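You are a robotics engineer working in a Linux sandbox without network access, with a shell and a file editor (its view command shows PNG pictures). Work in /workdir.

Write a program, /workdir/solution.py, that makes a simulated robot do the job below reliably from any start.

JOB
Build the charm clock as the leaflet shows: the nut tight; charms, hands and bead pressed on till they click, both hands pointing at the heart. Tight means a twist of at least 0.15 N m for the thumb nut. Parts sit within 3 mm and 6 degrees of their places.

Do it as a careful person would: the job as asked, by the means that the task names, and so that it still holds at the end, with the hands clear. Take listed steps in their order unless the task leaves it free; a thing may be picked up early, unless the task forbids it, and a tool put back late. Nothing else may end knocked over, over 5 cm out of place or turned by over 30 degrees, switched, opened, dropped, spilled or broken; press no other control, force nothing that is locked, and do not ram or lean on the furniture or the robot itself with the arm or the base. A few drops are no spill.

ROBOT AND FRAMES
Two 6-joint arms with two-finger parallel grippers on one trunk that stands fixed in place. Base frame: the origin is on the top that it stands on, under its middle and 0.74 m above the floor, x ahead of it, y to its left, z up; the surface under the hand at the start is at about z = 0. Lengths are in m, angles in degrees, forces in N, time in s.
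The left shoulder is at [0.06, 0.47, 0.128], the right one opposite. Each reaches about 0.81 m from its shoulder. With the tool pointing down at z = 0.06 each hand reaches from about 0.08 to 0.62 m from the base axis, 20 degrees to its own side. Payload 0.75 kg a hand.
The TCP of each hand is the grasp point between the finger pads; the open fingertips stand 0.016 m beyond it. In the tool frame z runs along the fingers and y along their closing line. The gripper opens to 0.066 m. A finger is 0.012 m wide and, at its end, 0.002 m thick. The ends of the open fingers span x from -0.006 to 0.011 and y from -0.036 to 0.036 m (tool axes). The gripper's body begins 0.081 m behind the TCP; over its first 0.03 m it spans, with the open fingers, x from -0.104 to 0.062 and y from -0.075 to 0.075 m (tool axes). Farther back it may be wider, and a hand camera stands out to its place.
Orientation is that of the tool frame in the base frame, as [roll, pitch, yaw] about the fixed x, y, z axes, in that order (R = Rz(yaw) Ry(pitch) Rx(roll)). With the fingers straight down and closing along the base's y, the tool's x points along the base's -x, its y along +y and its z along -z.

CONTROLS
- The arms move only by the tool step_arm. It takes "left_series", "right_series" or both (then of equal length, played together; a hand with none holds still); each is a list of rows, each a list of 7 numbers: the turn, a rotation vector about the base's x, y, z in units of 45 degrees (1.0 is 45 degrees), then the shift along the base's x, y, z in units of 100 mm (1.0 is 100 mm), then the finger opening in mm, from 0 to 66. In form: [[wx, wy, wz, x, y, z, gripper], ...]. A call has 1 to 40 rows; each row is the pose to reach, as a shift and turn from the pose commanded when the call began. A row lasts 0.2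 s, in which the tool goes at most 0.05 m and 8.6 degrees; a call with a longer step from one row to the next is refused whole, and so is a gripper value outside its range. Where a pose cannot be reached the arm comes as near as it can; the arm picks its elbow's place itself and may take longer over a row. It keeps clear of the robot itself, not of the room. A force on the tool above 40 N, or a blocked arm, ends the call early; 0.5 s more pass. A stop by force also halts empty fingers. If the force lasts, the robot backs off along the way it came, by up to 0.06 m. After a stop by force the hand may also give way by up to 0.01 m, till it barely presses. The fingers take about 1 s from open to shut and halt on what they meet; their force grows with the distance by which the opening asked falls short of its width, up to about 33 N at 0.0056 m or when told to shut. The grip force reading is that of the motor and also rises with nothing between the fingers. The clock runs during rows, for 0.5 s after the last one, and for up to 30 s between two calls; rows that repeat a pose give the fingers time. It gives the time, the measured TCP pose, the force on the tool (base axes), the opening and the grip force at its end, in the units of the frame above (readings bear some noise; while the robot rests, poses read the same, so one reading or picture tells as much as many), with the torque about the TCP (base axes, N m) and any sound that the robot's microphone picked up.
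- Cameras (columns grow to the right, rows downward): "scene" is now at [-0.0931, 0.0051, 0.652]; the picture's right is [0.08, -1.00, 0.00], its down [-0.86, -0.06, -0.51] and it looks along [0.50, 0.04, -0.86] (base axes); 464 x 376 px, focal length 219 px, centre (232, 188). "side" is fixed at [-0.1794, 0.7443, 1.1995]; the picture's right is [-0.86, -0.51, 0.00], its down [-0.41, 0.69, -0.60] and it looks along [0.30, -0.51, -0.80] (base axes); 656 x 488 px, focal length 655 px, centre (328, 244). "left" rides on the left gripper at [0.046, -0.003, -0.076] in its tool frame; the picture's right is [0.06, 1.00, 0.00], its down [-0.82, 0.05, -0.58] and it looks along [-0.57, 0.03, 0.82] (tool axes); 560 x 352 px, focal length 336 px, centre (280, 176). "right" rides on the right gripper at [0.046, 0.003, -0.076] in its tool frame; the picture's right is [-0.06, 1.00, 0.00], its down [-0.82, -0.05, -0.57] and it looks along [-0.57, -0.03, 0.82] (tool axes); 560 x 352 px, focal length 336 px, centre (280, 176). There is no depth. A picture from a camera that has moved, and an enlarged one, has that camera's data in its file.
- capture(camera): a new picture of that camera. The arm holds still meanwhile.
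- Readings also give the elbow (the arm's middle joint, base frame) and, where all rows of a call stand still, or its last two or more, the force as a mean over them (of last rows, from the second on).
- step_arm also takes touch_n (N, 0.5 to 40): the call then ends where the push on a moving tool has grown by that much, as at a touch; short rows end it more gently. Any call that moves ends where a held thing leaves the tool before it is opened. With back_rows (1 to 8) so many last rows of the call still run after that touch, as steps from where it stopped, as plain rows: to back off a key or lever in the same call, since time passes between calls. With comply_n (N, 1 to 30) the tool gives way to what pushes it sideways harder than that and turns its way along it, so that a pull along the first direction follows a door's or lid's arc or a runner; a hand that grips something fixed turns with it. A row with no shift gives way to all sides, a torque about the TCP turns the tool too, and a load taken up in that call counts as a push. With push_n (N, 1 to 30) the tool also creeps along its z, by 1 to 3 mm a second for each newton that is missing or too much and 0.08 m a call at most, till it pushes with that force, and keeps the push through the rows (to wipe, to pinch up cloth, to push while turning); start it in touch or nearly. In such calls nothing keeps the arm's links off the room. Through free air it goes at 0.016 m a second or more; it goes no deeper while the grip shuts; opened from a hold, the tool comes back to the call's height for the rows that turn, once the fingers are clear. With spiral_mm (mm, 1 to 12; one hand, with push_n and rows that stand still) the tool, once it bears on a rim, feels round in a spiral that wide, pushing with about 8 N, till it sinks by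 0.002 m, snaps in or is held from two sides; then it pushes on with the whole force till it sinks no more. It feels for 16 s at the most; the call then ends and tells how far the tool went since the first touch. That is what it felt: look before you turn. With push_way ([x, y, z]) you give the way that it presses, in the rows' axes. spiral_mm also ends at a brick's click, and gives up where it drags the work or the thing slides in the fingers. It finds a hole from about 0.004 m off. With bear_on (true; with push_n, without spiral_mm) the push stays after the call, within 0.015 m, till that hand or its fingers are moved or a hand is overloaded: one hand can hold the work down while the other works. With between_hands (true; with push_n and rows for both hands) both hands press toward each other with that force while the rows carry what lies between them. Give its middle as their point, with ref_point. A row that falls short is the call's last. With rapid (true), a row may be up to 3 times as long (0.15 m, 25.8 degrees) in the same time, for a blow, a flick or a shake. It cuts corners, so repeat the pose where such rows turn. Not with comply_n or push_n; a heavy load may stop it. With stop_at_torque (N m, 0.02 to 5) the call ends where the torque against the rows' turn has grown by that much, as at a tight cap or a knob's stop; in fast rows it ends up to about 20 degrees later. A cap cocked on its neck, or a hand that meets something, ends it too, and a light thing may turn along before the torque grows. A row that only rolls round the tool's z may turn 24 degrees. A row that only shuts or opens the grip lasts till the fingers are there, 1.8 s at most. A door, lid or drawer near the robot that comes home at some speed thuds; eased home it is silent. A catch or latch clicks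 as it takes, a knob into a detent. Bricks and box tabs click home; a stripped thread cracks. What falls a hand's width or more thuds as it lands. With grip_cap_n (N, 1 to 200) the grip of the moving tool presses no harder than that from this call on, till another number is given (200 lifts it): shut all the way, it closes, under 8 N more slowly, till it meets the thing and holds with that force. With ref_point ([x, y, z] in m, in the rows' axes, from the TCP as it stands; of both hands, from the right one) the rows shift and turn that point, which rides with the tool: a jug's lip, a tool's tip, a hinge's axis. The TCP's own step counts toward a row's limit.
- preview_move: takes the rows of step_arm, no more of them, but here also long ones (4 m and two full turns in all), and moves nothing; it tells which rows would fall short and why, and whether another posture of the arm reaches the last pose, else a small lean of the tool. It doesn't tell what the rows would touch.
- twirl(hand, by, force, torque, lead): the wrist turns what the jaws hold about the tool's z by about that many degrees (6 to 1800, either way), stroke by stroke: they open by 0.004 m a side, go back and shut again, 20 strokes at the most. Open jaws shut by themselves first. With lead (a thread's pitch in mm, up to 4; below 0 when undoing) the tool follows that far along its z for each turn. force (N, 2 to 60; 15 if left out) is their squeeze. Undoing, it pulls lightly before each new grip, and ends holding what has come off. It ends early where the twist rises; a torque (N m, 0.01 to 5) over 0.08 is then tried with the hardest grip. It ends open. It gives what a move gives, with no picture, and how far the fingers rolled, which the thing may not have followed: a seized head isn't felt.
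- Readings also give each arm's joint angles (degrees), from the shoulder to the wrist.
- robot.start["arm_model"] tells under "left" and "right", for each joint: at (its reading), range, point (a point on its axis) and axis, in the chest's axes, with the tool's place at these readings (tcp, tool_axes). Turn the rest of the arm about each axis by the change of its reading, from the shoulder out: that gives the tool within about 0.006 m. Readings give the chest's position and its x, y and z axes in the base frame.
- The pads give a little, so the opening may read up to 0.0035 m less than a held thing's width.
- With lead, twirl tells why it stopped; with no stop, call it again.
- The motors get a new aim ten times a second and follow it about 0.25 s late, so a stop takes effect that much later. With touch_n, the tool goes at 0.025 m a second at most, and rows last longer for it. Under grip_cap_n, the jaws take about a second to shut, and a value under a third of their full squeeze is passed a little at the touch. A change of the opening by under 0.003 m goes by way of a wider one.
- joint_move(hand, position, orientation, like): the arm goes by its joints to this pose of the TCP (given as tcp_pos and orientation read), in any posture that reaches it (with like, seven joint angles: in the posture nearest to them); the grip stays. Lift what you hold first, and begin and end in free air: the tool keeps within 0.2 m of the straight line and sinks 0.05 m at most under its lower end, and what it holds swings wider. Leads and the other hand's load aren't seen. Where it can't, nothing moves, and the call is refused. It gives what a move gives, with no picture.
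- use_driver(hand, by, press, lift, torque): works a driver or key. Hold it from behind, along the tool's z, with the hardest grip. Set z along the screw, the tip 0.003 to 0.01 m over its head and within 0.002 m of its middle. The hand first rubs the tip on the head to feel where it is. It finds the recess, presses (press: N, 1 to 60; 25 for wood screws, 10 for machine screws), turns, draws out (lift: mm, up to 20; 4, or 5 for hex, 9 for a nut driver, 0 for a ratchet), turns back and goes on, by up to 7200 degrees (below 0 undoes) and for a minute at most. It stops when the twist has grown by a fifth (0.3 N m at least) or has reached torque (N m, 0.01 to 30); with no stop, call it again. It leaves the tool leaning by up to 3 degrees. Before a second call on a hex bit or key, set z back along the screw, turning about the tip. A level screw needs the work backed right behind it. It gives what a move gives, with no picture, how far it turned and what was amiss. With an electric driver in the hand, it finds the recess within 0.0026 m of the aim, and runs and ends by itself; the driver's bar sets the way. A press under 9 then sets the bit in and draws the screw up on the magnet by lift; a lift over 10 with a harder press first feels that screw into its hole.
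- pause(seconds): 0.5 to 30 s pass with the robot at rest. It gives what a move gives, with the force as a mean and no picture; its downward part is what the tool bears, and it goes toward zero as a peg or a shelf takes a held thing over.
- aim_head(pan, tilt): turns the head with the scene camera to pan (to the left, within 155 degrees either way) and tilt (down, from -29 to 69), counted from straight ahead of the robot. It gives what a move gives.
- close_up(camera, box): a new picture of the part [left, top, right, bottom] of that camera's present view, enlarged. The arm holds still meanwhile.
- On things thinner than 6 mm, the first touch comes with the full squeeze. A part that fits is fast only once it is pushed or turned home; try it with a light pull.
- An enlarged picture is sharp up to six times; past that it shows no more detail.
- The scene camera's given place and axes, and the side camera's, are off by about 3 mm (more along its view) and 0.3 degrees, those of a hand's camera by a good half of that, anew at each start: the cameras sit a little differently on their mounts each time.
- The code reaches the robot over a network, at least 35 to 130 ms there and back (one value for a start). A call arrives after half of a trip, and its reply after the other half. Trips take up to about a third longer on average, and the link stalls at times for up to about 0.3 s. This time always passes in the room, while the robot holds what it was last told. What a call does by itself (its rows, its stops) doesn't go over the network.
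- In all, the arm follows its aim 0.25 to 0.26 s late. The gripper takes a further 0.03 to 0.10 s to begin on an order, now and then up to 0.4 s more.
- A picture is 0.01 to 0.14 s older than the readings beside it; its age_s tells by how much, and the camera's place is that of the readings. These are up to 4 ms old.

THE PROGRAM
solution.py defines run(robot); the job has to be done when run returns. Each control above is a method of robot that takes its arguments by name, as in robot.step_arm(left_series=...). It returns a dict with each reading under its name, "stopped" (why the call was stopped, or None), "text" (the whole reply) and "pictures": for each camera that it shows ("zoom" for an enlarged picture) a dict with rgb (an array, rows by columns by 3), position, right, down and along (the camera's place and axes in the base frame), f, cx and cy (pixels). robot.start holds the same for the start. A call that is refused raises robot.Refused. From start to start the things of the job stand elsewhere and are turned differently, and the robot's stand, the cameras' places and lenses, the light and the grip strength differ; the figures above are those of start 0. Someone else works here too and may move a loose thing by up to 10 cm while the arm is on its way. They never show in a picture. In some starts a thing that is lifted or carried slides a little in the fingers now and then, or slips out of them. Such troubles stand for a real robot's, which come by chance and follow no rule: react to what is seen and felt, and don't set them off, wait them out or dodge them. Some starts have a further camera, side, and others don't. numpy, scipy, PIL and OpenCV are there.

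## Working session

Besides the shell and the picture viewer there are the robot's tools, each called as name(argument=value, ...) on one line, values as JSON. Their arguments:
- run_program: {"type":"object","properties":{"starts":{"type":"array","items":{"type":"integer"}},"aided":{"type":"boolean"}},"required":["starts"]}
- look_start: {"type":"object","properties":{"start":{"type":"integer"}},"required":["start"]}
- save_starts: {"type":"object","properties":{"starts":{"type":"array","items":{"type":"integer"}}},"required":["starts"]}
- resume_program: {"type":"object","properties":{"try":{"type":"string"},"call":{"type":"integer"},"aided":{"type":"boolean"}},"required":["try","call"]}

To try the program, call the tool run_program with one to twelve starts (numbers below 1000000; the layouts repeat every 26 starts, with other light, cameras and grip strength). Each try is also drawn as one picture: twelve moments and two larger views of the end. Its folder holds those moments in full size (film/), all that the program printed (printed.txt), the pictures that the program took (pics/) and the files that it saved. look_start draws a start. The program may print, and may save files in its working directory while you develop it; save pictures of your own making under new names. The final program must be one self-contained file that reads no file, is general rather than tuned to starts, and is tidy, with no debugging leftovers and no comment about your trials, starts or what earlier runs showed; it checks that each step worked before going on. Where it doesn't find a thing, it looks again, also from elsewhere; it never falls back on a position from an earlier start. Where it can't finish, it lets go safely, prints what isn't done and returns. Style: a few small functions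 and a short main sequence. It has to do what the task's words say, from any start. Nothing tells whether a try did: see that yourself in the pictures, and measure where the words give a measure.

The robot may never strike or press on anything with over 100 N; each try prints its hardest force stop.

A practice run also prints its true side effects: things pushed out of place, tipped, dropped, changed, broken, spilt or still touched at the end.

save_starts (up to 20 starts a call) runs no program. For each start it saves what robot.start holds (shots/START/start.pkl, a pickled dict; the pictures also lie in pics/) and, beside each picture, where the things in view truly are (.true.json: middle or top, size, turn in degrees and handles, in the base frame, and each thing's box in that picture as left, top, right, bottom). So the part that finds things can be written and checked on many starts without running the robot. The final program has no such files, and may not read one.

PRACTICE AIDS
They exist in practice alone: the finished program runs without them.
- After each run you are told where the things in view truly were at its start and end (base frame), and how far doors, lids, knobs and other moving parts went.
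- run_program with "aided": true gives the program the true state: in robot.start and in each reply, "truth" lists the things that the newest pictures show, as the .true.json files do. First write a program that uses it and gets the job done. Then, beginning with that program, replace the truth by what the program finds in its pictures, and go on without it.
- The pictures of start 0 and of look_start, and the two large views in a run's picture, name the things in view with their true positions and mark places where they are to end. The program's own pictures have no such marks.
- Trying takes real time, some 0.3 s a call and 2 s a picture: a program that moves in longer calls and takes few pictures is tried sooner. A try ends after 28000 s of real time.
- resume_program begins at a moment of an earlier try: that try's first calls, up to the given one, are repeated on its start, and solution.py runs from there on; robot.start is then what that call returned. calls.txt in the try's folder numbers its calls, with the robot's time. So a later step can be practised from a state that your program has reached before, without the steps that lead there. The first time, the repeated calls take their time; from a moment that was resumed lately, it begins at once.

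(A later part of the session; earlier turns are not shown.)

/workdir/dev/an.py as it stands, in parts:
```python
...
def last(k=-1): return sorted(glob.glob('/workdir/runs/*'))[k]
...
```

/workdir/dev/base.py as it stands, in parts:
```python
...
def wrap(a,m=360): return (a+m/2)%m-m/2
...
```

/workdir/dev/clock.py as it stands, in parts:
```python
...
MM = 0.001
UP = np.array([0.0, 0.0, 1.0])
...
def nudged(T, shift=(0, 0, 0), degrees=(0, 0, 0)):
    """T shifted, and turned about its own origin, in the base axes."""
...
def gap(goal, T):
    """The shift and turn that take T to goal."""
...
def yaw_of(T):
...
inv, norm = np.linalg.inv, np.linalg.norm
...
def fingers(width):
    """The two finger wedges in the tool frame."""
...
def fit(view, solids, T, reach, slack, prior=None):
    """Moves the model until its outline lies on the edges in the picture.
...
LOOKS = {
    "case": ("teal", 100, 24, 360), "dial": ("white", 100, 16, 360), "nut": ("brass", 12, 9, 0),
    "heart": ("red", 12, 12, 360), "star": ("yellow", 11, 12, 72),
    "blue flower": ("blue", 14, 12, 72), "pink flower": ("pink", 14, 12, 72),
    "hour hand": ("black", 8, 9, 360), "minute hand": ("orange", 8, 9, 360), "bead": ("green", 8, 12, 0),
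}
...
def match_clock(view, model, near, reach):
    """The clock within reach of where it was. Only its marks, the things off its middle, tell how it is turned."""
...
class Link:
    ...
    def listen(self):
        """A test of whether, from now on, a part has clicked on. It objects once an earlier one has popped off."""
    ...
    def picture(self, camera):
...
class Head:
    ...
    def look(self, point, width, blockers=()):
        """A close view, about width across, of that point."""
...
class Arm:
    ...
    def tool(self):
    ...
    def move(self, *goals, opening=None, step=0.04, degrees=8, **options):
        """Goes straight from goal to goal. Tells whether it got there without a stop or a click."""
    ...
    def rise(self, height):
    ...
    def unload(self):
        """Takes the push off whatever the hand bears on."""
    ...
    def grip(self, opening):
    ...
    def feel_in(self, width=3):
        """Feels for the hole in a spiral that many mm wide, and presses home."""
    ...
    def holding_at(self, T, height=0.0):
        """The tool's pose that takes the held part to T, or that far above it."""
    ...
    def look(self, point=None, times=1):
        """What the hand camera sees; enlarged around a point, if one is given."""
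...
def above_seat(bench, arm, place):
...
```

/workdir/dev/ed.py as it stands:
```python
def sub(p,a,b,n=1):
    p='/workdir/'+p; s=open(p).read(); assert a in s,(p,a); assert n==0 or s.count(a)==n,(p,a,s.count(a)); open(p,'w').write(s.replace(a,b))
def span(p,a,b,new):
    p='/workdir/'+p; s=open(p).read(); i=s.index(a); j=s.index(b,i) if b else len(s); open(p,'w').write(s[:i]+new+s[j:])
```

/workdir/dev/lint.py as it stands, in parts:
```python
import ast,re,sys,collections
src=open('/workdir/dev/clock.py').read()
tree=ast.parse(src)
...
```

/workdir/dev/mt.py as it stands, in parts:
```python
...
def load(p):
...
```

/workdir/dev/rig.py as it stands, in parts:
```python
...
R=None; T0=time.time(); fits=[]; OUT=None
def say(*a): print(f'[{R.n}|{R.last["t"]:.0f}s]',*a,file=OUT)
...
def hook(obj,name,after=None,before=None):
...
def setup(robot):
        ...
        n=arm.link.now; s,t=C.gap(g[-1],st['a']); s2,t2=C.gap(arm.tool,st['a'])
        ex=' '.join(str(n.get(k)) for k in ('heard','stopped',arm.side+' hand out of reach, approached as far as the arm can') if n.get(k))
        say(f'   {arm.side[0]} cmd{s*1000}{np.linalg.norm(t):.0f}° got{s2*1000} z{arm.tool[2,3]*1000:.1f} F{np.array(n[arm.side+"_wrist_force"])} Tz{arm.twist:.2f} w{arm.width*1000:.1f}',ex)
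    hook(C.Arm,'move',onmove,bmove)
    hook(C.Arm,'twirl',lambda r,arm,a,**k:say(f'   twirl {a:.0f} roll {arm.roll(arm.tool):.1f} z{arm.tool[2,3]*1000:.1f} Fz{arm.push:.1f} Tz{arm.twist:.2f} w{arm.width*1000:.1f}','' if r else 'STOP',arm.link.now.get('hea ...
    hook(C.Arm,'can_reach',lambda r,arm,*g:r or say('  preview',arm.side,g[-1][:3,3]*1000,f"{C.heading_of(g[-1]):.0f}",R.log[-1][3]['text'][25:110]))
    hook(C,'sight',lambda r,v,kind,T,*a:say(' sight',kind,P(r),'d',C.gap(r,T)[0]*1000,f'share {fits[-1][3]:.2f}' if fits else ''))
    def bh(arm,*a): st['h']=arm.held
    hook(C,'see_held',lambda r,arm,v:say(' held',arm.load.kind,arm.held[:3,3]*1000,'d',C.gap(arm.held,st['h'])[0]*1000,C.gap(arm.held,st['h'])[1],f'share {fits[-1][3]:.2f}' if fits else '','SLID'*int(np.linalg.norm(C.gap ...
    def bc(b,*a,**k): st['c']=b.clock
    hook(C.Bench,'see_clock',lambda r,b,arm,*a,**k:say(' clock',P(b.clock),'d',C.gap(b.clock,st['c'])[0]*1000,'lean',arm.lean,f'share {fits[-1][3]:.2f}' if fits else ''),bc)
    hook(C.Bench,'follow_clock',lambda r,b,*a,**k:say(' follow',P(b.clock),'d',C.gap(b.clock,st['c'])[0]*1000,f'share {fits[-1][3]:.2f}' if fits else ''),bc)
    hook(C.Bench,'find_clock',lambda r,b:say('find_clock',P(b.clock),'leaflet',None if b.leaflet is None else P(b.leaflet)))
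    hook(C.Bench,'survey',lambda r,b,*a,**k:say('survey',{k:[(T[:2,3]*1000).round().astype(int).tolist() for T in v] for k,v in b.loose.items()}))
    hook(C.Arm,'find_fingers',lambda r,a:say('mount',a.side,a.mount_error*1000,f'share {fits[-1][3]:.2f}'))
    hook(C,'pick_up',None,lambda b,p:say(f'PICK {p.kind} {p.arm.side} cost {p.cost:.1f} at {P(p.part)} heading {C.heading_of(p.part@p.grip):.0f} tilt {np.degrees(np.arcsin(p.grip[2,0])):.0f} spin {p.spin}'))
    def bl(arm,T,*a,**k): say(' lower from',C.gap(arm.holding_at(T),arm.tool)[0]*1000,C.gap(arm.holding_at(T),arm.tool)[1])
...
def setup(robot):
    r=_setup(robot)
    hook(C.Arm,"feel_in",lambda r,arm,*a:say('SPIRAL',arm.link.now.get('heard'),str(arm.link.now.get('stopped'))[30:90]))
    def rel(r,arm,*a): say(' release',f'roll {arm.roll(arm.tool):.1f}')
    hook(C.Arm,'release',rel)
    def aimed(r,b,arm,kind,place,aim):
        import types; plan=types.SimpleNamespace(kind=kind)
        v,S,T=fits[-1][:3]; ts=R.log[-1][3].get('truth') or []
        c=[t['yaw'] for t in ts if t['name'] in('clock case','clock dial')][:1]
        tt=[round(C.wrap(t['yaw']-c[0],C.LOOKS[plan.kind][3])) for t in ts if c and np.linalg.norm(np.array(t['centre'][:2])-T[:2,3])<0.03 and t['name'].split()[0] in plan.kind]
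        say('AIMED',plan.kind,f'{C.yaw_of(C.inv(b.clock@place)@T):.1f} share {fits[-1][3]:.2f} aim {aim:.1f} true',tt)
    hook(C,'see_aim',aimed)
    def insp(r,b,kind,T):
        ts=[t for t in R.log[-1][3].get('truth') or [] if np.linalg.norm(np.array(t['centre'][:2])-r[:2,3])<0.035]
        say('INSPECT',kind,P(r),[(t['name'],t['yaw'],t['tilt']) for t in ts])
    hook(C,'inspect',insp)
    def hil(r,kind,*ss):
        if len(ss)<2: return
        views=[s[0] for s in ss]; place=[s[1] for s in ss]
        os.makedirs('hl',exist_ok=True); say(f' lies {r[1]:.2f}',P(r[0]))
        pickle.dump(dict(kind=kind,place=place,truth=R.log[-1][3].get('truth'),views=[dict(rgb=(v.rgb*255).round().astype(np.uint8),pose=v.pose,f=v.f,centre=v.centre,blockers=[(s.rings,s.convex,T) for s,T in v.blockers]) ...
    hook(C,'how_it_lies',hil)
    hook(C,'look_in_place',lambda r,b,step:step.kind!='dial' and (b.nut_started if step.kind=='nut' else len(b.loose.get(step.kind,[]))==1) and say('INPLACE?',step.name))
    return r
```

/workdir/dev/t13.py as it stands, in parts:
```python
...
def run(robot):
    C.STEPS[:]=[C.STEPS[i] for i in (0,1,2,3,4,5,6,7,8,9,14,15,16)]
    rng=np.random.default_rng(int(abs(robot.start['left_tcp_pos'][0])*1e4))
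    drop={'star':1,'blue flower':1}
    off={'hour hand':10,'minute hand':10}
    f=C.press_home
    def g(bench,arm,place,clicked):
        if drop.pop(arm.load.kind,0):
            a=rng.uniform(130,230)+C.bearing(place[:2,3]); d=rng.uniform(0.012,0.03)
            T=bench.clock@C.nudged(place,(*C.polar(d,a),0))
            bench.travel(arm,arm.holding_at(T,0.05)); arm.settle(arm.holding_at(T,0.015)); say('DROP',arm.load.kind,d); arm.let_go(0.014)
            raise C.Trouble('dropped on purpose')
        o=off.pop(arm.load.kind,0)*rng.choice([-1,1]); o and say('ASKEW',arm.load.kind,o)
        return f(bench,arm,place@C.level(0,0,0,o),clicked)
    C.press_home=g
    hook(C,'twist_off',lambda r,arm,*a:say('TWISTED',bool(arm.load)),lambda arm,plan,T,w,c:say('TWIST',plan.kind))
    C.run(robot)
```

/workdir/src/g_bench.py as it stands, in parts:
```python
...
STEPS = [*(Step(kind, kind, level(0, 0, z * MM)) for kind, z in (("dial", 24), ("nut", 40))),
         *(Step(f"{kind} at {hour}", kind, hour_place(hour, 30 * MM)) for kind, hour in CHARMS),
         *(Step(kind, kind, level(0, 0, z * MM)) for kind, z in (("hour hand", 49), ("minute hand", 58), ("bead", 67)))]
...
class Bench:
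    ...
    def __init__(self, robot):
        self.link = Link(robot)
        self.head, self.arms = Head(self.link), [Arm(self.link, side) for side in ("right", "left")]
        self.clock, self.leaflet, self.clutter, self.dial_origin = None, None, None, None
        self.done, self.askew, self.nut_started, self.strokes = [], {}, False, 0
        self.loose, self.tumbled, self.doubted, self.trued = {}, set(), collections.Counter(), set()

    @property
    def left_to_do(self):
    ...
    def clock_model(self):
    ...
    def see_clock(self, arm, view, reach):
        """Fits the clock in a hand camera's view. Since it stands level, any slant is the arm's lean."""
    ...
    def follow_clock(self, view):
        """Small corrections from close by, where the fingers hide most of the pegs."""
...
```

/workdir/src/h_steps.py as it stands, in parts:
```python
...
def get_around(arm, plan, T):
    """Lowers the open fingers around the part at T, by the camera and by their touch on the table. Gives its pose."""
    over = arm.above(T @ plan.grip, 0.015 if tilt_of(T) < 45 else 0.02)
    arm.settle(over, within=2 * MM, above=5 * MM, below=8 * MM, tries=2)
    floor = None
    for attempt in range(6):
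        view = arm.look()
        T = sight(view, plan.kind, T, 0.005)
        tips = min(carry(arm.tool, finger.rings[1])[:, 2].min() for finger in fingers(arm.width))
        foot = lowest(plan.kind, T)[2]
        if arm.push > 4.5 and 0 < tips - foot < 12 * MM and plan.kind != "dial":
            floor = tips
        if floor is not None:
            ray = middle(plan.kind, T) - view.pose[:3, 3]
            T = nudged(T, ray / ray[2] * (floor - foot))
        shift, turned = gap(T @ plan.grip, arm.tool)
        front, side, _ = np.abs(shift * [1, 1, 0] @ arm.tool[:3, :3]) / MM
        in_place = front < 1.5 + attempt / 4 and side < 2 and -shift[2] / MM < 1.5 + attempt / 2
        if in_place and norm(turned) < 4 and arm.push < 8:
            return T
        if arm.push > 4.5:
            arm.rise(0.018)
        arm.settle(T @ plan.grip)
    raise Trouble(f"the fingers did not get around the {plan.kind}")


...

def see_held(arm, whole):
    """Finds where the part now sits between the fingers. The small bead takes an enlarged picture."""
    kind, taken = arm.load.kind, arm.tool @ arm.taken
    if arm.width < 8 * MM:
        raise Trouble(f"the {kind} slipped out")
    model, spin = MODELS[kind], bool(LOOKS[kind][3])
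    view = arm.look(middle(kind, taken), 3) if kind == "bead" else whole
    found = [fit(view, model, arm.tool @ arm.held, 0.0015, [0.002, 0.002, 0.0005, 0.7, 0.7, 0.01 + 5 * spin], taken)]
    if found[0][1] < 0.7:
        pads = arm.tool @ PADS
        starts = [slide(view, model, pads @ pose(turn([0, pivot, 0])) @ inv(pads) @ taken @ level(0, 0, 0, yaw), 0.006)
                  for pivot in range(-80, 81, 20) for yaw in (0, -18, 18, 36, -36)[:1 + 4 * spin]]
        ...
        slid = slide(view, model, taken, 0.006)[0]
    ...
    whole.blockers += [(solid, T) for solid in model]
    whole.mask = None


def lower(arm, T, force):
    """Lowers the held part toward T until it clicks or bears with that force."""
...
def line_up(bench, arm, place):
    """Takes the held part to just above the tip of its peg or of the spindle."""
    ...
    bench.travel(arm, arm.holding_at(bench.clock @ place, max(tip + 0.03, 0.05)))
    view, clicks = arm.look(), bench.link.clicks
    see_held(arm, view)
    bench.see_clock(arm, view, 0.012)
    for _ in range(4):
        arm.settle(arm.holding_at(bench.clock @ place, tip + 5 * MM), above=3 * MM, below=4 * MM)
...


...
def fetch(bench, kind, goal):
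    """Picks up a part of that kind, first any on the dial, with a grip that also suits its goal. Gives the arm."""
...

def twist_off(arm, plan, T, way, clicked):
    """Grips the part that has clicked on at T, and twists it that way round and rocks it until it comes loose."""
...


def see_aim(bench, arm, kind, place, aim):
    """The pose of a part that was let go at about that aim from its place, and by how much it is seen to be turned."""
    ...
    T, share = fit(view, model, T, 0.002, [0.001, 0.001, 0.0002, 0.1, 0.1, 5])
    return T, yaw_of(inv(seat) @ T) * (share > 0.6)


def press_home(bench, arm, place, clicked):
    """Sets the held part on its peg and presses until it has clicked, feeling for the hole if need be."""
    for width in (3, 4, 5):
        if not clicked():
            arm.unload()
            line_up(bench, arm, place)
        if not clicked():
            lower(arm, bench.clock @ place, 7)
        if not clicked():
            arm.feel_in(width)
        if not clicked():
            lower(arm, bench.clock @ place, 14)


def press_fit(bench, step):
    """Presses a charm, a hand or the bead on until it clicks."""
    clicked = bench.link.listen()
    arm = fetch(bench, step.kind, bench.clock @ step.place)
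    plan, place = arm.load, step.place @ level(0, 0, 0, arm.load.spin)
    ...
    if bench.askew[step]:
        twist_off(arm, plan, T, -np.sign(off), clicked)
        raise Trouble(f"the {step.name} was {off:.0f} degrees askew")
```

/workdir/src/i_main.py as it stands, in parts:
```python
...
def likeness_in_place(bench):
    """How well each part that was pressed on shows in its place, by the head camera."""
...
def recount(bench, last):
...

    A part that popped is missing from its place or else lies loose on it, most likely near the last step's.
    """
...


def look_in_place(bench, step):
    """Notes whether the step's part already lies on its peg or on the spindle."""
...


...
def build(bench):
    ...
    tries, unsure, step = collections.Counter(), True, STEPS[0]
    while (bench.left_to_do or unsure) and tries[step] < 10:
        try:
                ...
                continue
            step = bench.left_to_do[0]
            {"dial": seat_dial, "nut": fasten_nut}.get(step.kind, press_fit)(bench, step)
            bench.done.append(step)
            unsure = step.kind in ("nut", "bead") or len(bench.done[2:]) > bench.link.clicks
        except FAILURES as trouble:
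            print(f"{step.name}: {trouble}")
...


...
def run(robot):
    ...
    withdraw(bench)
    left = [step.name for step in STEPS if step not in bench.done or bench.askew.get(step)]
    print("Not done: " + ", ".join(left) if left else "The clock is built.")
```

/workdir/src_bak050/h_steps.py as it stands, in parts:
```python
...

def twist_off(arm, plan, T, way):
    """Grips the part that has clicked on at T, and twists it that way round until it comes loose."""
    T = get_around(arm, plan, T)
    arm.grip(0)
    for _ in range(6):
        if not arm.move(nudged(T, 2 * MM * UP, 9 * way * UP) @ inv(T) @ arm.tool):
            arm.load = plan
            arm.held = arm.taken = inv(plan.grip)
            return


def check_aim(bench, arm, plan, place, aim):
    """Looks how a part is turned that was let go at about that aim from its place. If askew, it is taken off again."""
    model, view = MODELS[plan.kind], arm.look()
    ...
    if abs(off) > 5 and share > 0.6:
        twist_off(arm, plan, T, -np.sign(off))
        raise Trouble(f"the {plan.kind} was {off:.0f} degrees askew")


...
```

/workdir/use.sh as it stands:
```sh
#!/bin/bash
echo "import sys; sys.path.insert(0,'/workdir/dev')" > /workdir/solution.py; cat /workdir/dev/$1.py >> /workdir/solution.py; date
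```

```bash
cd /workdir && cat > /tmp/p.py <<'EOF'
import sys; sys.path.insert(0,'/workdir/dev')
from ed import *
span('src/h_steps.py','def twist_off','def see_aim','''def twist_off(arm, plan, T, way):
    """Grips the part that has clicked on at T, and twists it that way round and rocks it until it comes loose."""
    T, clicks = get_around(arm, plan, T), arm.link.clicks
    arm.grip(0)
    for twist, rock in ((9, 0), (9, 0), (9, 0), (0, 6), (0, -12), (0, 12), (-9, -6), (-9, 0)):
        arm.move(nudged(T, 2 * MM * UP, twist * way * UP + rock * arm.tool[:3, 0]) @ inv(T) @ arm.tool)
        if arm.link.clicks < clicks:
            arm.load = plan
            arm.held = arm.taken = inv(plan.grip)
            return


''')
sub('src/h_steps.py','return T, yaw_of(inv(seat) @ T) * (share > 0.6)','return T, wrap(yaw_of(inv(seat) @ T), LOOKS[kind][3]) * (share > 0.6)')
sub('src/h_steps.py','twist_off(arm, plan, T, -np.sign(off), clicked)','twist_off(arm, plan, T, -np.sign(off))')
span('src/h_steps.py','def press_home','    arm = fetch(bench, step.kind','''def try_pull(bench, arm, place):
    """Pulls lightly at a part that is down on its seat. If the clock comes along, the part has clicked unheard."""
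    if norm(gap(arm.tool @ arm.held, bench.clock @ place)[0]) > 6 * MM:
        return
    arm.unload()
    model, before = bench.clock_model(), arm.tool
    resting = match_clock(see_held(arm), model, bench.clock, 0.008)[0]
    for _ in range(3):
        if gap(arm.tool, before)[0][2] < 7 * MM:
            arm.rise(0.013)
    view, shift = see_held(arm), gap(arm.tool, before)[0]
    tipping = np.cross(resting[:3, :3] @ place[:3, 3], UP) / 0.074 * np.degrees(shift[2] / 0.174)
    stayed, came = (fit(view, model, T, 0.002, [0.002, 0.002, 0.001, 0.5, 0.5, 0.5])[1]
                    for T in (resting, nudged(resting @ place, shift, tipping) @ inv(place)))
    if came > max(stayed, 0.5):
        bench.link.clicks += 1
        lower(arm, resting @ place, 5)


def press_home(bench, arm, place, clicked):
    """Sets the held part on its peg and presses until it has clicked, feeling for the hole if need be."""
    stages = [lambda: try_pull(bench, arm, place), arm.unload, lambda: line_up(bench, arm, place),
              lambda: lower(arm, bench.clock @ place, 7), None, lambda: lower(arm, bench.clock @ place, 14)]
    PLACEHOLDER


def press_fit(bench, step):
    """Presses a charm, a hand or the bead on until it clicks. One that is in doubt is gripped where it sits."""
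    if step in bench.done:
        bench.done.remove(step)
        bench.link.clicks -= 1
        bench.loose[step.kind] = [bench.clock @ step.place]
    clicked = bench.link.listen()
''')
span('src/h_steps.py','    stages = [lambda','\n\ndef press_fit','''    for width in (3, 4, 5):
        if not clicked():
            try_pull(bench, arm, place)
        if not clicked():
            arm.unload()
            line_up(bench, arm, place)
        if not clicked():
            lower(arm, bench.clock @ place, 7)
        if not clicked():
            arm.feel_in(width)
        if not clicked():
            lower(arm, bench.clock @ place, 14)
    if not clicked():
        try_pull(bench, arm, place)
''')
# see_held takes its own picture and gives it
sub('src/h_steps.py','''def see_held(arm, whole):
    """Finds where the part now sits between the fingers. The small bead takes an enlarged picture."""
    kind, taken = arm.load.kind, arm.tool @ arm.taken
''','''def see_held(arm):
    """Finds where the part now sits between the fingers, and gives the view. The bead takes an enlarged picture."""
    whole = arm.look()
    kind, taken = arm.load.kind, arm.tool @ arm.taken
''')
sub('src/h_steps.py','''    whole.mask = None

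''','''    whole.mask = None
    return whole

''')
sub('src/h_steps.py','''    view, clicks = arm.look(), bench.link.clicks
    see_held(arm, view)
    bench.see_clock(arm, view, 0.012)
''','''    bench.see_clock(arm, see_held(arm), 0.012)
    clicks = bench.link.clicks
''')
sub('src/h_steps.py','''        view = arm.look()
        see_held(arm, view)
        bench.follow_clock(view)
''','''        bench.follow_clock(see_held(arm))
''')
span('src/i_main.py','    A part that popped is missing','def look_in_place','''    A part that popped is missing from its place, or else lies loose on it near the last step's and is in doubt.
    """
    popped = len(bench.done[2:]) - bench.link.clicks
    if popped < 0:
        bench.done += bench.left_to_do[:1]
    if popped > 0:
        scores = likeness_in_place(bench)
        missing = [step for step in sorted(scores, key=scores.get)[:popped] if scores[step] < 0.45]
        bench.done = [step for step in bench.done if step not in missing]
        near = [step for step in bench.done[2:] if norm(gap(step.place, last.place)[0]) < 0.045]
        if len(missing) < popped:
            bench.doubted += [step for step in near if step.place[2, 3] == max(other.place[2, 3] for other in near)]
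    bench.link.clicks = len(bench.done[2:])


''')
sub('src/i_main.py','while (bench.left_to_do or unsure) and tries[step] < 10:','while (bench.doubted or bench.left_to_do or unsure) and tries[step] < 10:')
sub('src/i_main.py','''            step = bench.left_to_do[0]
''','''            step = min(bench.doubted + bench.left_to_do, key=STEPS.index)
''')
sub('src/i_main.py','''            bench.done.append(step)
''','''            bench.done.append(step)
            bench.doubted = [other for other in bench.doubted if other is not step]
''')
sub('src/i_main.py','if step not in bench.done or bench.askew.get(step)]','if step in bench.doubted + bench.left_to_do or bench.askew.get(step)]')
sub('src/g_bench.py','''        self.done, self.askew, self.nut_started, self.strokes = [], {}, False, 0
        self.loose, self.tumbled, self.doubted, self.trued = {}, set(), collections.Counter(), set()
''','''        self.done, self.doubted, self.askew, self.nut_started, self.strokes = [], [], {}, False, 0
        self.loose, self.tumbled, self.trued = {}, set(), set()
''')
sub('dev/rig.py',"hook(C,'see_held',lambda r,arm,v:","hook(C,'see_held',lambda r,arm:")
sub('dev/rig.py',"    hook(C,'see_aim',aimed)\n","""    hook(C,'see_aim',aimed)
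    pl={}
    def bp(b,arm,place): pl.update(n=R.n,c=b.link.clicks); pl['f']=[]
    hook(C,'fit',lambda r,*a,**k:pl.get('f') is not None and pl['f'].append(r[1]))
    hook(C,'try_pull',lambda r,b,arm,place:R.n>pl['n'] and say('PULL',arm.load.kind,'fast' if b.link.clicks>pl['c'] else 'loose',np.round(pl['f'][-2:],2).tolist()),bp)
""")
for t in ('t12','t13'): sub(f'dev/{t}.py',"lambda arm,plan,T,w,c:","lambda arm,plan,T,w:")
EOF
python3 /tmp/p.py && python3 dev/build.py && python3 dev/lint.py; grep -n "see_held" src/*.py; cat dev/base.py
```

```text
0 long lines []
triple blanks 0
src/h_steps.py:74:def see_held(arm):
src/h_steps.py:117:    bench.see_clock(arm, see_held(arm), 0.012)
src/h_steps.py:123:        bench.follow_clock(see_held(arm))
src/h_steps.py:440:    resting = match_clock(see_held(arm), model, bench.clock, 0.008)[0]
src/h_steps.py:444:    view, shift = see_held(arm), gap(arm.tool, before)[0]
import numpy as np, pickle, os, sys, time
from scipy.spatial.transform import Rotation as Rot
np.set_printoptions(precision=4, suppress=True, linewidth=160)
SH={'left':np.array([0.06,0.47,0.128]),'right':np.array([0.06,-0.47,0.128])}
def proj(c, p):
    d = np.array(p) - c['position']
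    z = d @ c['along']
    return np.stack([c['cx'] + c['f']*(d@c['right'])/z, c['cy'] + c['f']*(d@c['down'])/z],-1)
def down(yaw, tilt=0):
    return Rot.from_euler('z', yaw, degrees=True)*Rot.from_euler('y', -tilt, degrees=True)*Rot.from_euler('xyz',[180,0,180],degrees=True)
class Log:
    def __init__(s, robot):
        s.robot=robot; s.last=robot.start; s.log=[]; s.start=robot.start; s.Refused=robot.Refused; s.n=0
    def __getattr__(s, name):
        def f(**kw):
            s.n+=1
            r=getattr(s.robot,name)(**kw)
            if 'left_tcp_pos' in r: s.last=r
            e={k:v for k,v in r.items() if k!='pictures'}
            e['pictures']={k:{a:b for a,b in v.items() if a!='rgb'} for k,v in r.get('pictures',{}).items()}
            s.log.append((s.n,name,kw,e,{k:v for k,v in s.last.items() if k not in('pictures','text','truth')}))
            return r
        return f
    def save(s): pickle.dump(s.log,open('log.pkl','wb'))
class Arm:
    def __init__(s, robot, h):
        s.robot, s.h = robot, h; s.g=robot.last[h+'_width']*1000; s.g=min(66,s.g)
    @property
    def p(s): return np.array(s.robot.last[s.h+'_tcp_pos'])
    @property
    def R(s): return Rot.from_euler('xyz', s.robot.last[s.h+'_orientation'], degrees=True)
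    def rel(s, d, w=(0,0,0), g=None, step=0.04, hold=1, say=True, **kw):
        g = s.g if g is None else g
        d=np.array(d,float); w=np.array(w,float)
        n = int(max(1, np.ceil(np.linalg.norm(d)/step), np.ceil(np.degrees(np.linalg.norm(w))/8)))
        rows = [list(np.degrees(w)/45*i/n)+list(d*10*i/n)+[g] for i in range(1,n+1)]
        r = s.robot.step_arm(**{s.h+'_series': rows+[rows[-1]]*hold}, **kw)
        s.g=g
        if say: s.say(r)
        return r
    def say(s,r):
        h=s.h
        print(s.robot.n, h, 't',r['t'], r[h+'_tcp_pos'], r[h+'_orientation'], 'F',r[h+'_wrist_force'],'T',r[h+'_wrist_torque'],'w',r[h+'_width'],r[h+'_grasp_force'], r['stopped'], {k:v for k,v in r.items() if not k.startswith(('left','right','chest','head')) and k not in('t','text','pictures','stopped','truth')})
    def go(s, p, R, g=None, it=1, **kw):
        for i in range(it):
            r=s.rel(np.array(p)-s.p, (R*s.R.inv()).as_rotvec(), g, **kw)
        return r
    def cam(s): return s.robot.capture(camera=s.h)['pictures'][s.h]
def zoom(robot, cam, c, p, z):
    u=proj(c,p); H,W=c['rgb'].shape[:2]; w,h=W/z,H/z
    x=int(np.clip(u[0]-w/2,0,W-w)); y=int(np.clip(u[1]-h/2,0,H-h))
    return robot.close_up(camera=cam, box=[x,y,int(x+w),int(y+h)])['pictures']['zoom']
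def viewpose(target, yaw, tilt, dist, v=110):
    R=down(yaw,tilt)
    ray=np.array([-0.57,0,0.82])+ (v-176)/336*np.array([-0.82,0,-0.57]); ray/=np.linalg.norm(ray)
    return np.array(target)-R.apply(np.array([0.046,0,-0.076])+dist*ray), R
J6=[0,1,3,4,5,6]
class Kin:
    def __init__(s, start, h):
        m=start['arm_model'][h]; o=np.array(start['chest position'])
        s.q0=np.radians(np.array(m['at'])[J6]); s.pt=np.array(m['point'])[J6]+o
        s.ax=np.array(m['axis'])[J6]; s.ax/=np.linalg.norm(s.ax,axis=1)[:,None]
        s.p0=np.array(m['tcp'])+o; s.R0=Rot.from_matrix(np.array(m['tool_axes']).T).as_matrix()
        s.lim=np.radians(np.array(m['range'])[J6])
    def fk(s,q):
        R=np.eye(3); t=np.zeros(3); A=[];P=[]
        for i in range(6):
            A.append(R@s.ax[i]); P.append(R@s.pt[i]+t)
            Q=Rot.from_rotvec(s.ax[i]*(q[i]-s.q0[i])).as_matrix()
            t=t+R@(s.pt[i]-Q@s.pt[i]); R=R@Q
        p=R@s.p0+t; A=np.array(A);P=np.array(P)
        return p,R@s.R0,np.vstack([np.cross(A,p-P).T,A.T])
    def ik(s,p,R,q):
        q=np.array(q,float)
        for i in range(30):
            p1,R1,J=s.fk(q); e=np.r_[p-p1,Rot.from_matrix(R@R1.T).as_rotvec()]
            if np.abs(e).max()<1e-6: break
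            q+=np.clip(np.linalg.solve(J.T@J+1e-6*np.eye(6),J.T@e),-.3,.3)
        return q
def tofile():
    sys.stdout=open('out.txt','w',buffering=1)
def truth(robot,name,near=None,cam='side'):
    T=robot.capture(camera=cam)['truth']
    T=[t for t in T if t['name']==name]
    if near is not None: T.sort(key=lambda t:np.linalg.norm(np.array(t['centre'][:2])-near[:2]))
    print('   truth',T[0] if T else None)
    return T[0] if T else None
def wrap(a,m=360): return (a+m/2)%m-m/2
def extra(r): return '\n'.join('      '+l for l in r['text'].split('\n') if not l.startswith(('left_','right_','chest','head','t:','left joints','right joints')))
def say(s,r):
    h=s.h
    print(s.robot.n, h, 't',r['t'], r[h+'_tcp_pos'], r[h+'_orientation'], 'F',r[h+'_wrist_force'],'T',r[h+'_wrist_torque'],'w',r[h+'_width'],r[h+'_grasp_force'])
    if extra(r): print(extra(r))
Arm.say=say
def truth(robot,name,near=None,cam='side'):
    T=robot.capture(camera=cam)['truth']
    T=[t for t in T if t['name']==name]
    if near is not None: T.sort(key=lambda t:np.linalg.norm(np.array(t['centre'][:2])-near[:2]))
    print('   truth',*([T[0][k] for k in ('name','centre','yaw','tilt')] if T else [None]))
    return T[0] if T else None
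def pick(A,p,yaw,tilt,g,lift=0.1):
    p=np.array(p[:2]); R=down(yaw,tilt); tip=R.apply([0,0,0.012])
    A.go(np.r_[p,0.06]-tip,R,g=g)
    A.go(np.r_[p,0.03]-tip,R)
    A.go(np.r_[p,0.02]-tip,R)
    A.rel([0,0,-0.03],step=0.003,touch_n=4)
    A.cam()
    A.rel([0,0,0],g=0); A.cam()
    A.rel([0,0,lift],step=0.02)
```

```bash
cd /workdir && cat > dev/t14.py <<'EOF'
from rig import *
import rig
@guarded
def run(robot):
    C.STEPS[:]=[C.STEPS[i] for i in (0,1,2,3,6,7,10,14,15,16)]
    rng=np.random.default_rng(int(abs(robot.start['left_tcp_pos'][0])*1e4))
    deaf={k:1 for k in ('heart','star','blue flower','hour hand','minute hand','bead') if rng.random()<0.75}
    phantom={'pink flower':1}; cur={}
    class Deaf:
        start=robot.start; Refused=robot.Refused
        def __getattr__(s,n):
            def f(**k):
                r=getattr(robot,n)(**k)
                if r.get('heard')=='snap' and deaf.pop(cur.get('k'),0): say('UNHEARD',cur['k']); r=dict(r,heard=None)
                return r
            return f
    f=C.press_home; tested=set()
    def g(bench,arm,place,clicked):
        cur['k']=arm.load.kind
        if cur['k'] not in tested:
            tested.add(cur['k']); arm.unload(); C.line_up(bench,arm,place)
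            for _ in range(9):
                if C.above_seat(bench,arm,place)>0.005 and arm.push<6 and not clicked():
                    s=C.gap(arm.holding_at(bench.clock@place),arm.tool)[0]; arm.move(C.nudged(arm.tool,np.r_[s[:2]*0.6,-0.003]))
            say('EXPECT LOOSE',cur['k'],f'{C.above_seat(bench,arm,place)*1000:.1f}',clicked())
            if phantom.pop(cur['k'],0): bench.link.clicks-=1; say('PHANTOM POP')
        return f(bench,arm,place,clicked)
    C.press_home=g
    C.run(Deaf())
EOF
./use.sh t14
```

```text
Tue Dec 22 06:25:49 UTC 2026
```

run_program(starts=[321,312,320,324,332,334], aided=true)

```text
start 321: the program ran to its end; ended at 1245 s after 1153 calls; force stops 0; side effects: none; picture: runs/052_start321/film.png
truly, at the start (base frame, m): clock case middle [0.342, -0.05, 0.037], turned -93.0 degrees; clock dial middle [0.378, 0.291, 0.014], turned 19.0 degrees; thumb nut middle [0.512, 0.085, 0.005], turned -152.0 degrees; flower charm middle [0.164, -0.123, 0.006], turned 92.0 degrees; star charm middle [0.223, -0.195, 0.006], turned -120.0 degrees; flower charm middle [0.146, -0.236, 0.006], turned -169.0 degrees; heart charm middle [0.199, -0.442, 0.006], turned -4.0 degrees; flower charm middle [0.406, -0.224, 0.006], turned -56.0 degrees; flower charm middle [0.334, -0.22, 0.006], turned -29.0 degrees; star charm middle [0.321, -0.323, 0.006], turned 121.0 degrees; flower charm middle [0.394, -0.369, 0.006], turned 85.0 degrees; flower charm middle [0.484, -0.196, 0.006], turned 146.0 degrees; star charm middle [0.508, -0.285, 0.006], turned 131.0 degrees; flower charm middle [0.417, -0.292, 0.006], turned -61.0 degrees; flower charm middle [0.477, -0.384, 0.006], turned 145.0 degrees; hour hand middle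 [0.222, 0.161, 0.005], turned -23.0 degrees
truly, at the end (base frame, m): clock case middle [0.31, -0.408, 0.042], turned -167.0 degrees; clock dial middle [0.311, -0.408, 0.037], turned -168.0 degrees; thumb nut middle [0.31, -0.408, 0.05], turned 78.0 degrees; flower charm middle [0.24, -0.385, 0.04], turned 120.0 degrees; star charm middle [0.239, -0.425, 0.038], turned -97.0 degrees; flower charm middle [0.146, -0.236, 0.006], turned -169.0 degrees; heart charm middle [0.327, -0.48, 0.038], turned -168.0 degrees; flower charm middle [0.256, -0.458, 0.037], turned -96.0 degrees; flower charm middle [0.289, -0.478, 0.037], turned 48.0 degrees; star charm middle [0.319, -0.324, 0.006], turned 121.0 degrees; flower charm middle [0.393, -0.37, 0.006], turned 84.0 degrees; flower charm middle [0.484, -0.196, 0.006], turned 146.0 degrees; star charm middle [0.508, -0.285, 0.006], turned 131.0 degrees; flower charm middle [0.417, -0.292, 0.006], turned -61.0 degrees; flower charm middle [0.477, -0.384, 0.006], turned 145.0 degrees; hour hand middle [0.314, -0.427, 0.059], turned -168.0 degrees
blue flower at 1: another part popped off
heart at 12: the arm was stopped
pink flower at 2: another part popped off
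star at 3: another part popped off
blue flower at 1: the clock is not where it was
blue flower at 1: the dial was not found
heart at 12: another part popped off
blue flower at 4: the arm was stopped
The clock is built.

start 312: the program ran to its end; ended at 1898 s after 1685 calls; force stops 0; side effects: none; picture: runs/052_start312/film.png
truly, at the start (base frame, m): clock case middle [0.332, 0.007, 0.037], turned -88.0 degrees; clock dial middle [0.425, 0.399, 0.008], turned 109.0 degrees; thumb nut middle [0.11, 0.134, 0.005], turned 129.0 degrees; flower charm middle [0.274, -0.132, 0.006], turned -30.0 degrees; star charm middle [0.235, -0.249, 0.006], turned 113.0 degrees; flower charm middle [0.163, -0.308, 0.006], turned -154.0 degrees; heart charm middle [0.282, -0.312, 0.006], turned -57.0 degrees; flower charm middle [0.284, -0.189, 0.006], turned -45.0 degrees; flower charm middle [0.288, -0.255, 0.006], turned -20.0 degrees; star charm middle [0.364, -0.326, 0.006], turned 6.0 degrees; flower charm middle [0.29, -0.405, 0.006], turned 88.0 degrees; flower charm middle [0.344, -0.188, 0.006], turned -57.0 degrees; star charm middle [0.449, -0.269, 0.006], turned -176.0 degrees; flower charm middle [0.461, -0.342, 0.006], turned -176.0 degrees; flower charm middle [0.525, -0.309, 0.006], turned 111.0 degrees; hour hand middle [0.168, 0.091, 0.005], turned 10.0 degrees
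truly, at the end (base frame, m): clock case middle [0.318, -0.05, 0.037], turned -98.0 degrees; clock dial middle [0.319, -0.05, 0.032], turned -98.0 degrees; thumb nut middle [0.318, -0.05, 0.044], turned 138.0 degrees; flower charm middle [0.427, -0.2, 0.006], turned -48.0 degrees; star charm middle [0.31, -0.122, 0.036], turned 46.0 degrees; flower charm middle [0.227, -0.229, 0.006], turned -130.0 degrees; heart charm middle [0.392, -0.06, 0.036], turned -97.0 degrees; flower charm middle [0.284, -0.189, 0.006], turned -45.0 degrees; flower charm middle [0.378, -0.096, 0.036], turned -25.0 degrees; star charm middle [0.364, -0.326, 0.006], turned 6.0 degrees; flower charm middle [0.346, -0.118, 0.036], turned 118.0 degrees; flower charm middle [0.274, -0.108, 0.036], turned 46.0 degrees; star charm middle [0.449, -0.269, 0.006], turned -176.0 degrees; flower charm middle [0.461, -0.342, 0.006], turned -176.0 degrees; flower charm middle [0.525, -0.309, 0.006], turned 111.0 degrees; hour hand middle [0.337, -0.052, 0.055], turned -98.0 degrees
heart at 12: another part popped off
heart at 12: the heart at 12 did not click
heart at 12: the heart at 12 popped off again
pink flower at 2: another part popped off
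star at 3: the clock is not where it was
star at 3: the arm was stopped
blue flower at 1: another part popped off
heart at 12: another part popped off
heart at 12: the heart slipped out
blue flower at 4: another part popped off
hour hand: another part popped off
bead: another part popped off
minute hand: no loose minute hand was found
minute hand: no loose minute hand was found
minute hand: the minute hand is not where it was
minute hand: the minute hand is not where it was
minute hand: the minute hand is not where it was
minute hand: the minute hand is not where it was
minute hand: the minute hand is not where it was
minute hand: the minute hand is not where it was
minute hand: no loose minute hand was found
Not done: minute hand, bead

start 320: the program ran to its end; ended at 2083 s after 1751 calls; force stops 0; side effects: ck charm4 on the floor; picture: runs/052_start320/film.png
truly, at the start (base frame, m): clock case middle [0.437, 0.002, 0.037], turned 5.0 degrees; clock dial middle [0.218, 0.298, 0.013], turned 74.0 degrees; thumb nut middle [0.199, 0.062, 0.005], turned -160.0 degrees; flower charm middle [0.245, -0.024, 0.006], turned 64.0 degrees; star charm middle [0.202, -0.201, 0.006], turned -127.0 degrees; flower charm middle [0.286, -0.367, 0.006], turned -139.0 degrees; heart charm middle [0.19, -0.425, 0.006], turned -133.0 degrees; flower charm middle [0.279, -0.155, 0.006], turned 90.0 degrees; flower charm middle [0.368, -0.147, 0.006], turned -13.0 degrees; star charm middle [0.292, -0.272, 0.006], turned 24.0 degrees; flower charm middle [0.387, -0.387, 0.006], turned -96.0 degrees; flower charm middle [0.31, -0.206, 0.006], turned -109.0 degrees; star charm middle [0.504, -0.171, 0.006], turned 151.0 degrees; flower charm middle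 [0.416, -0.281, 0.006], turned -164.0 degrees; flower charm middle [0.351, -0.264, 0.006], turned 0.0 degrees; minute hand middle [0.317, 0.229, 0.004], turned -10.0 degrees
truly, at the end (base frame, m): clock case middle [0.382, 0.06, 0.037], turned 20.0 degrees; clock dial middle [0.381, 0.061, 0.032], turned 20.0 degrees; thumb nut middle [0.382, 0.06, 0.044], turned -119.0 degrees; flower charm middle [0.07, 0.033, -0.734], turned -17.0 degrees; star charm middle [0.452, 0.086, 0.036], turned -49.0 degrees; flower charm middle [0.429, 0.117, 0.036], turned -51.0 degrees; heart charm middle [0.356, 0.13, 0.036], turned 19.0 degrees; flower charm middle [0.279, -0.155, 0.006], turned 90.0 degrees; flower charm middle [0.368, -0.147, 0.006], turned -13.0 degrees; star charm middle [0.292, -0.272, 0.006], turned 24.0 degrees; flower charm middle [0.387, -0.387, 0.006], turned -96.0 degrees; flower charm middle [0.394, 0.135, 0.036], turned 93.0 degrees; star charm middle [0.504, -0.171, 0.006], turned 151.0 degrees; flower charm middle [0.454, 0.048, 0.036], turned -124.0 degrees; flower charm middle [0.351, -0.264, 0.006], turned 0.0 degrees; hour hand middle [0.375, 0.078, 0.055], turned 20.0 degrees
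dial: the dial is not where it was
heart at 12: the arm was stopped
blue flower at 1: the arm was stopped
blue flower at 1: the blue flower has turned between the fingers
blue flower at 1: the blue flower slipped out
pink flower at 2: another part popped off
blue flower at 1: another part popped off
heart at 12: another part popped off
hour hand: the arm was stopped
minute hand: another part popped off
hour hand: another part popped off
bead: another part popped off
hour hand: no loose hour hand was found
hour hand: the hour hand is not where it was
hour hand: the hour hand is not where it was
hour hand: the hour hand is not where it was
hour hand: the hour hand is not where it was
hour hand: the hour hand is not where it was
Not done: hour hand, bead

start 324: the program ran to its end; ended at 1023 s after 952 calls; force stops 0; side effects: none; picture: runs/052_start324/film.png
truly, at the start (base frame, m): clock case middle [0.326, 0.03, 0.037], turned -85.0 degrees; clock dial middle [0.184, 0.283, 0.021], turned -3.0 degrees; thumb nut middle [0.409, 0.191, 0.005], turned -55.0 degrees; flower charm middle [0.112, 0.007, 0.006], turned 110.0 degrees; star charm middle [0.151, -0.209, 0.006], turned -102.0 degrees; flower charm middle [0.034, -0.227, 0.006], turned -73.0 degrees; heart charm middle [0.268, -0.346, 0.006], turned -29.0 degrees; flower charm middle [0.306, -0.128, 0.006], turned 87.0 degrees; flower charm middle [0.383, -0.216, 0.006], turned -39.0 degrees; star charm middle [0.254, -0.29, 0.006], turned -73.0 degrees; flower charm middle [0.175, -0.361, 0.006], turned 76.0 degrees; flower charm middle [0.3, -0.199, 0.006], turned 100.0 degrees; star charm middle [0.429, -0.133, 0.006], turned -141.0 degrees; flower charm middle [0.384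, -0.287, 0.006], turned 53.0 degrees; flower charm middle [0.288, -0.455, 0.006], turned -86.0 degrees; minute hand middle [0.13, 0.342, 0.005], turned -29.0 degrees
truly, at the end (base frame, m): clock case middle [0.304, 0.022, 0.037], turned -90.0 degrees; clock dial middle [0.305, 0.022, 0.032], turned -91.0 degrees; thumb nut middle [0.304, 0.022, 0.044], turned -99.0 degrees; flower charm middle [0.369, -0.015, 0.036], turned 53.0 degrees; star charm middle [0.151, -0.209, 0.006], turned -102.0 degrees; flower charm middle [0.034, -0.227, 0.006], turned -73.0 degrees; heart charm middle [0.379, 0.021, 0.036], turned -90.0 degrees; flower charm middle [0.306, -0.128, 0.006], turned 87.0 degrees; flower charm middle [0.383, -0.216, 0.006], turned -39.0 degrees; star charm middle [0.303, -0.053, 0.036], turned -91.0 degrees; flower charm middle [0.175, -0.361, 0.006], turned 76.0 degrees; flower charm middle [0.266, -0.04, 0.036], turned 124.0 degrees; star charm middle [0.429, -0.133, 0.006], turned -141.0 degrees; flower charm middle [0.384, -0.287, 0.006], turned 53.0 degrees; flower charm middle [0.341, -0.042, 0.036], turned 53.0 degrees; hour hand middle [0.323, 0.021, 0.055], turned -92.0 degrees
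heart at 12: the heart at 12 popped off again
pink flower at 2: another part popped off
hour hand: another part popped off
minute hand: the minute hand has turned between the fingers
minute hand: the arm was stopped
hour hand: the hour hand is not between the fingers
hour hand: the arm was stopped
The clock is built.

start 332: the program ran to its end; ended at 1227 s after 1124 calls; force stops 0; side effects: none; picture: runs/052_start332/film.png
truly, at the start (base frame, m): clock case middle [0.395, -0.015, 0.037], turned -91.0 degrees; clock dial middle [0.314, 0.274, 0.022], turned 122.0 degrees; thumb nut middle [0.47, 0.358, 0.005], turned 85.0 degrees; flower charm middle [0.245, -0.223, 0.006], turned 105.0 degrees; star charm middle [0.19, -0.19, 0.006], turned -53.0 degrees; flower charm middle [0.146, -0.302, 0.006], turned 58.0 degrees; heart charm middle [0.289, -0.311, 0.006], turned 91.0 degrees; flower charm middle [0.361, -0.176, 0.006], turned -12.0 degrees; flower charm middle [0.242, -0.128, 0.006], turned 55.0 degrees; star charm middle [0.334, -0.333, 0.006], turned 10.0 degrees; flower charm middle [0.22, -0.305, 0.006], turned 176.0 degrees; flower charm middle [0.45, -0.158, 0.006], turned -143.0 degrees; star charm middle [0.4, -0.268, 0.006], turned 167.0 degrees; flower charm middle [0.514, -0.201, 0.006], turned -138.0 degrees; flower charm middle [0.523, -0.279, 0.006], turned -4.0 degrees; hour hand middle [0.257, 0.086, 0.005], turned 29.0 degrees
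truly, at the end (base frame, m): clock case middle [0.371, -0.042, 0.037], turned -87.0 degrees; clock dial middle [0.371, -0.043, 0.032], turned -85.0 degrees; thumb nut middle [0.371, -0.042, 0.044], turned 43.0 degrees; flower charm middle [0.339, -0.11, 0.036], turned -158.0 degrees; star charm middle [0.379, -0.117, 0.036], turned -13.0 degrees; flower charm middle [0.413, -0.103, 0.036], turned 131.0 degrees; heart charm middle [0.445, -0.037, 0.036], turned -86.0 degrees; flower charm middle [0.361, -0.176, 0.006], turned -12.0 degrees; flower charm middle [0.439, -0.074, 0.036], turned 60.0 degrees; star charm middle [0.334, -0.333, 0.006], turned 10.0 degrees; flower charm middle [0.22, -0.305, 0.006], turned 176.0 degrees; flower charm middle [0.45, -0.158, 0.006], turned -143.0 degrees; star charm middle [0.4, -0.268, 0.006], turned 167.0 degrees; flower charm middle [0.514, -0.201, 0.006], turned -138.0 degrees; flower charm middle [0.523, -0.279, 0.006], turned -4.0 degrees; hour hand middle [0.39, -0.04, 0.055], turned -85.0 degrees
heart at 12: the heart is not where it was
pink flower at 2: another part popped off
star at 3: another part popped off
blue flower at 4: the arm was stopped
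star at 3: another part popped off
hour hand: the hour hand was 9 degrees askew
minute hand: the minute hand is not where it was
minute hand: the minute hand was -6 degrees askew
minute hand: the minute hand is not where it was
The clock is built.

start 334: the program ran to its end; ended at 1806 s after 1647 calls; force stops 0; side effects: none; picture: runs/052_start334/film.png
truly, at the start (base frame, m): clock case middle [0.321, -0.059, 0.037], turned -86.0 degrees; clock dial middle [0.29, 0.363, 0.01], turned -134.0 degrees; thumb nut middle [0.361, 0.208, 0.005], turned -42.0 degrees; flower charm middle [0.137, -0.149, 0.006], turned 39.0 degrees; star charm middle [0.163, -0.204, 0.006], turned 100.0 degrees; flower charm middle [0.201, -0.351, 0.006], turned 144.0 degrees; heart charm middle [0.27, -0.437, 0.006], turned 122.0 degrees; flower charm middle [0.337, -0.249, 0.006], turned -92.0 degrees; flower charm middle [0.373, -0.313, 0.006], turned -49.0 degrees; star charm middle [0.226, -0.276, 0.006], turned 30.0 degrees; flower charm middle [0.144, -0.362, 0.006], turned 32.0 degrees; flower charm middle [0.386, -0.214, 0.006], turned -113.0 degrees; star charm middle [0.441, -0.282, 0.006], turned 96.0 degrees; flower charm middle [0.452, -0.419, 0.006], turned -160.0 degrees; flower charm middle [0.42, -0.472, 0.006], turned 20.0 degrees; hour hand middle [0.151, 0.058, 0.005], turned 21.0 degrees
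truly, at the end (base frame, m): clock case middle [0.291, -0.411, 0.037], turned -91.0 degrees; clock dial middle [0.291, -0.411, 0.032], turned -91.0 degrees; thumb nut middle [0.291, -0.411, 0.045], turned -71.0 degrees; flower charm middle [0.355, -0.45, 0.036], turned -20.0 degrees; star charm middle [0.163, -0.204, 0.006], turned 100.0 degrees; flower charm middle [0.196, -0.349, 0.006], turned 147.0 degrees; heart charm middle [0.365, -0.413, 0.036], turned -89.0 degrees; flower charm middle [0.337, -0.249, 0.006], turned -92.0 degrees; flower charm middle [0.374, -0.31, 0.006], turned -46.0 degrees; star charm middle [0.299, -0.124, 0.006], turned 114.0 degrees; flower charm middle [0.327, -0.476, 0.036], turned -20.0 degrees; flower charm middle [0.252, -0.475, 0.036], turned -92.0 degrees; star charm middle [0.29, -0.483, 0.036], turned 52.0 degrees; flower charm middle [0.452, -0.419, 0.006], turned -160.0 degrees; flower charm middle [0.42, -0.472, 0.006], turned 20.0 degrees; hour hand middle [0.31, -0.412, 0.055], turned -92.0 degrees
star at 3: the star slipped out
blue flower at 1: the arm was stopped
pink flower at 2: another part popped off
star at 3: another part popped off
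star at 3: the arm was stopped
star at 3: the dial was not found
heart at 12: the arm was stopped
hour hand: another part popped off
minute hand: another part popped off
hour hand: the arm was stopped
hour hand: the hour hand popped off again
hour hand: the hour hand was -14 degrees askew
bead: another part popped off
minute hand: the arm was stopped
hour hand: another part popped off
hour hand: the hour hand has turned between the fingers
minute hand: the minute hand has turned between the fingers
minute hand: the minute hand has turned between the fingers
The clock is built.
```

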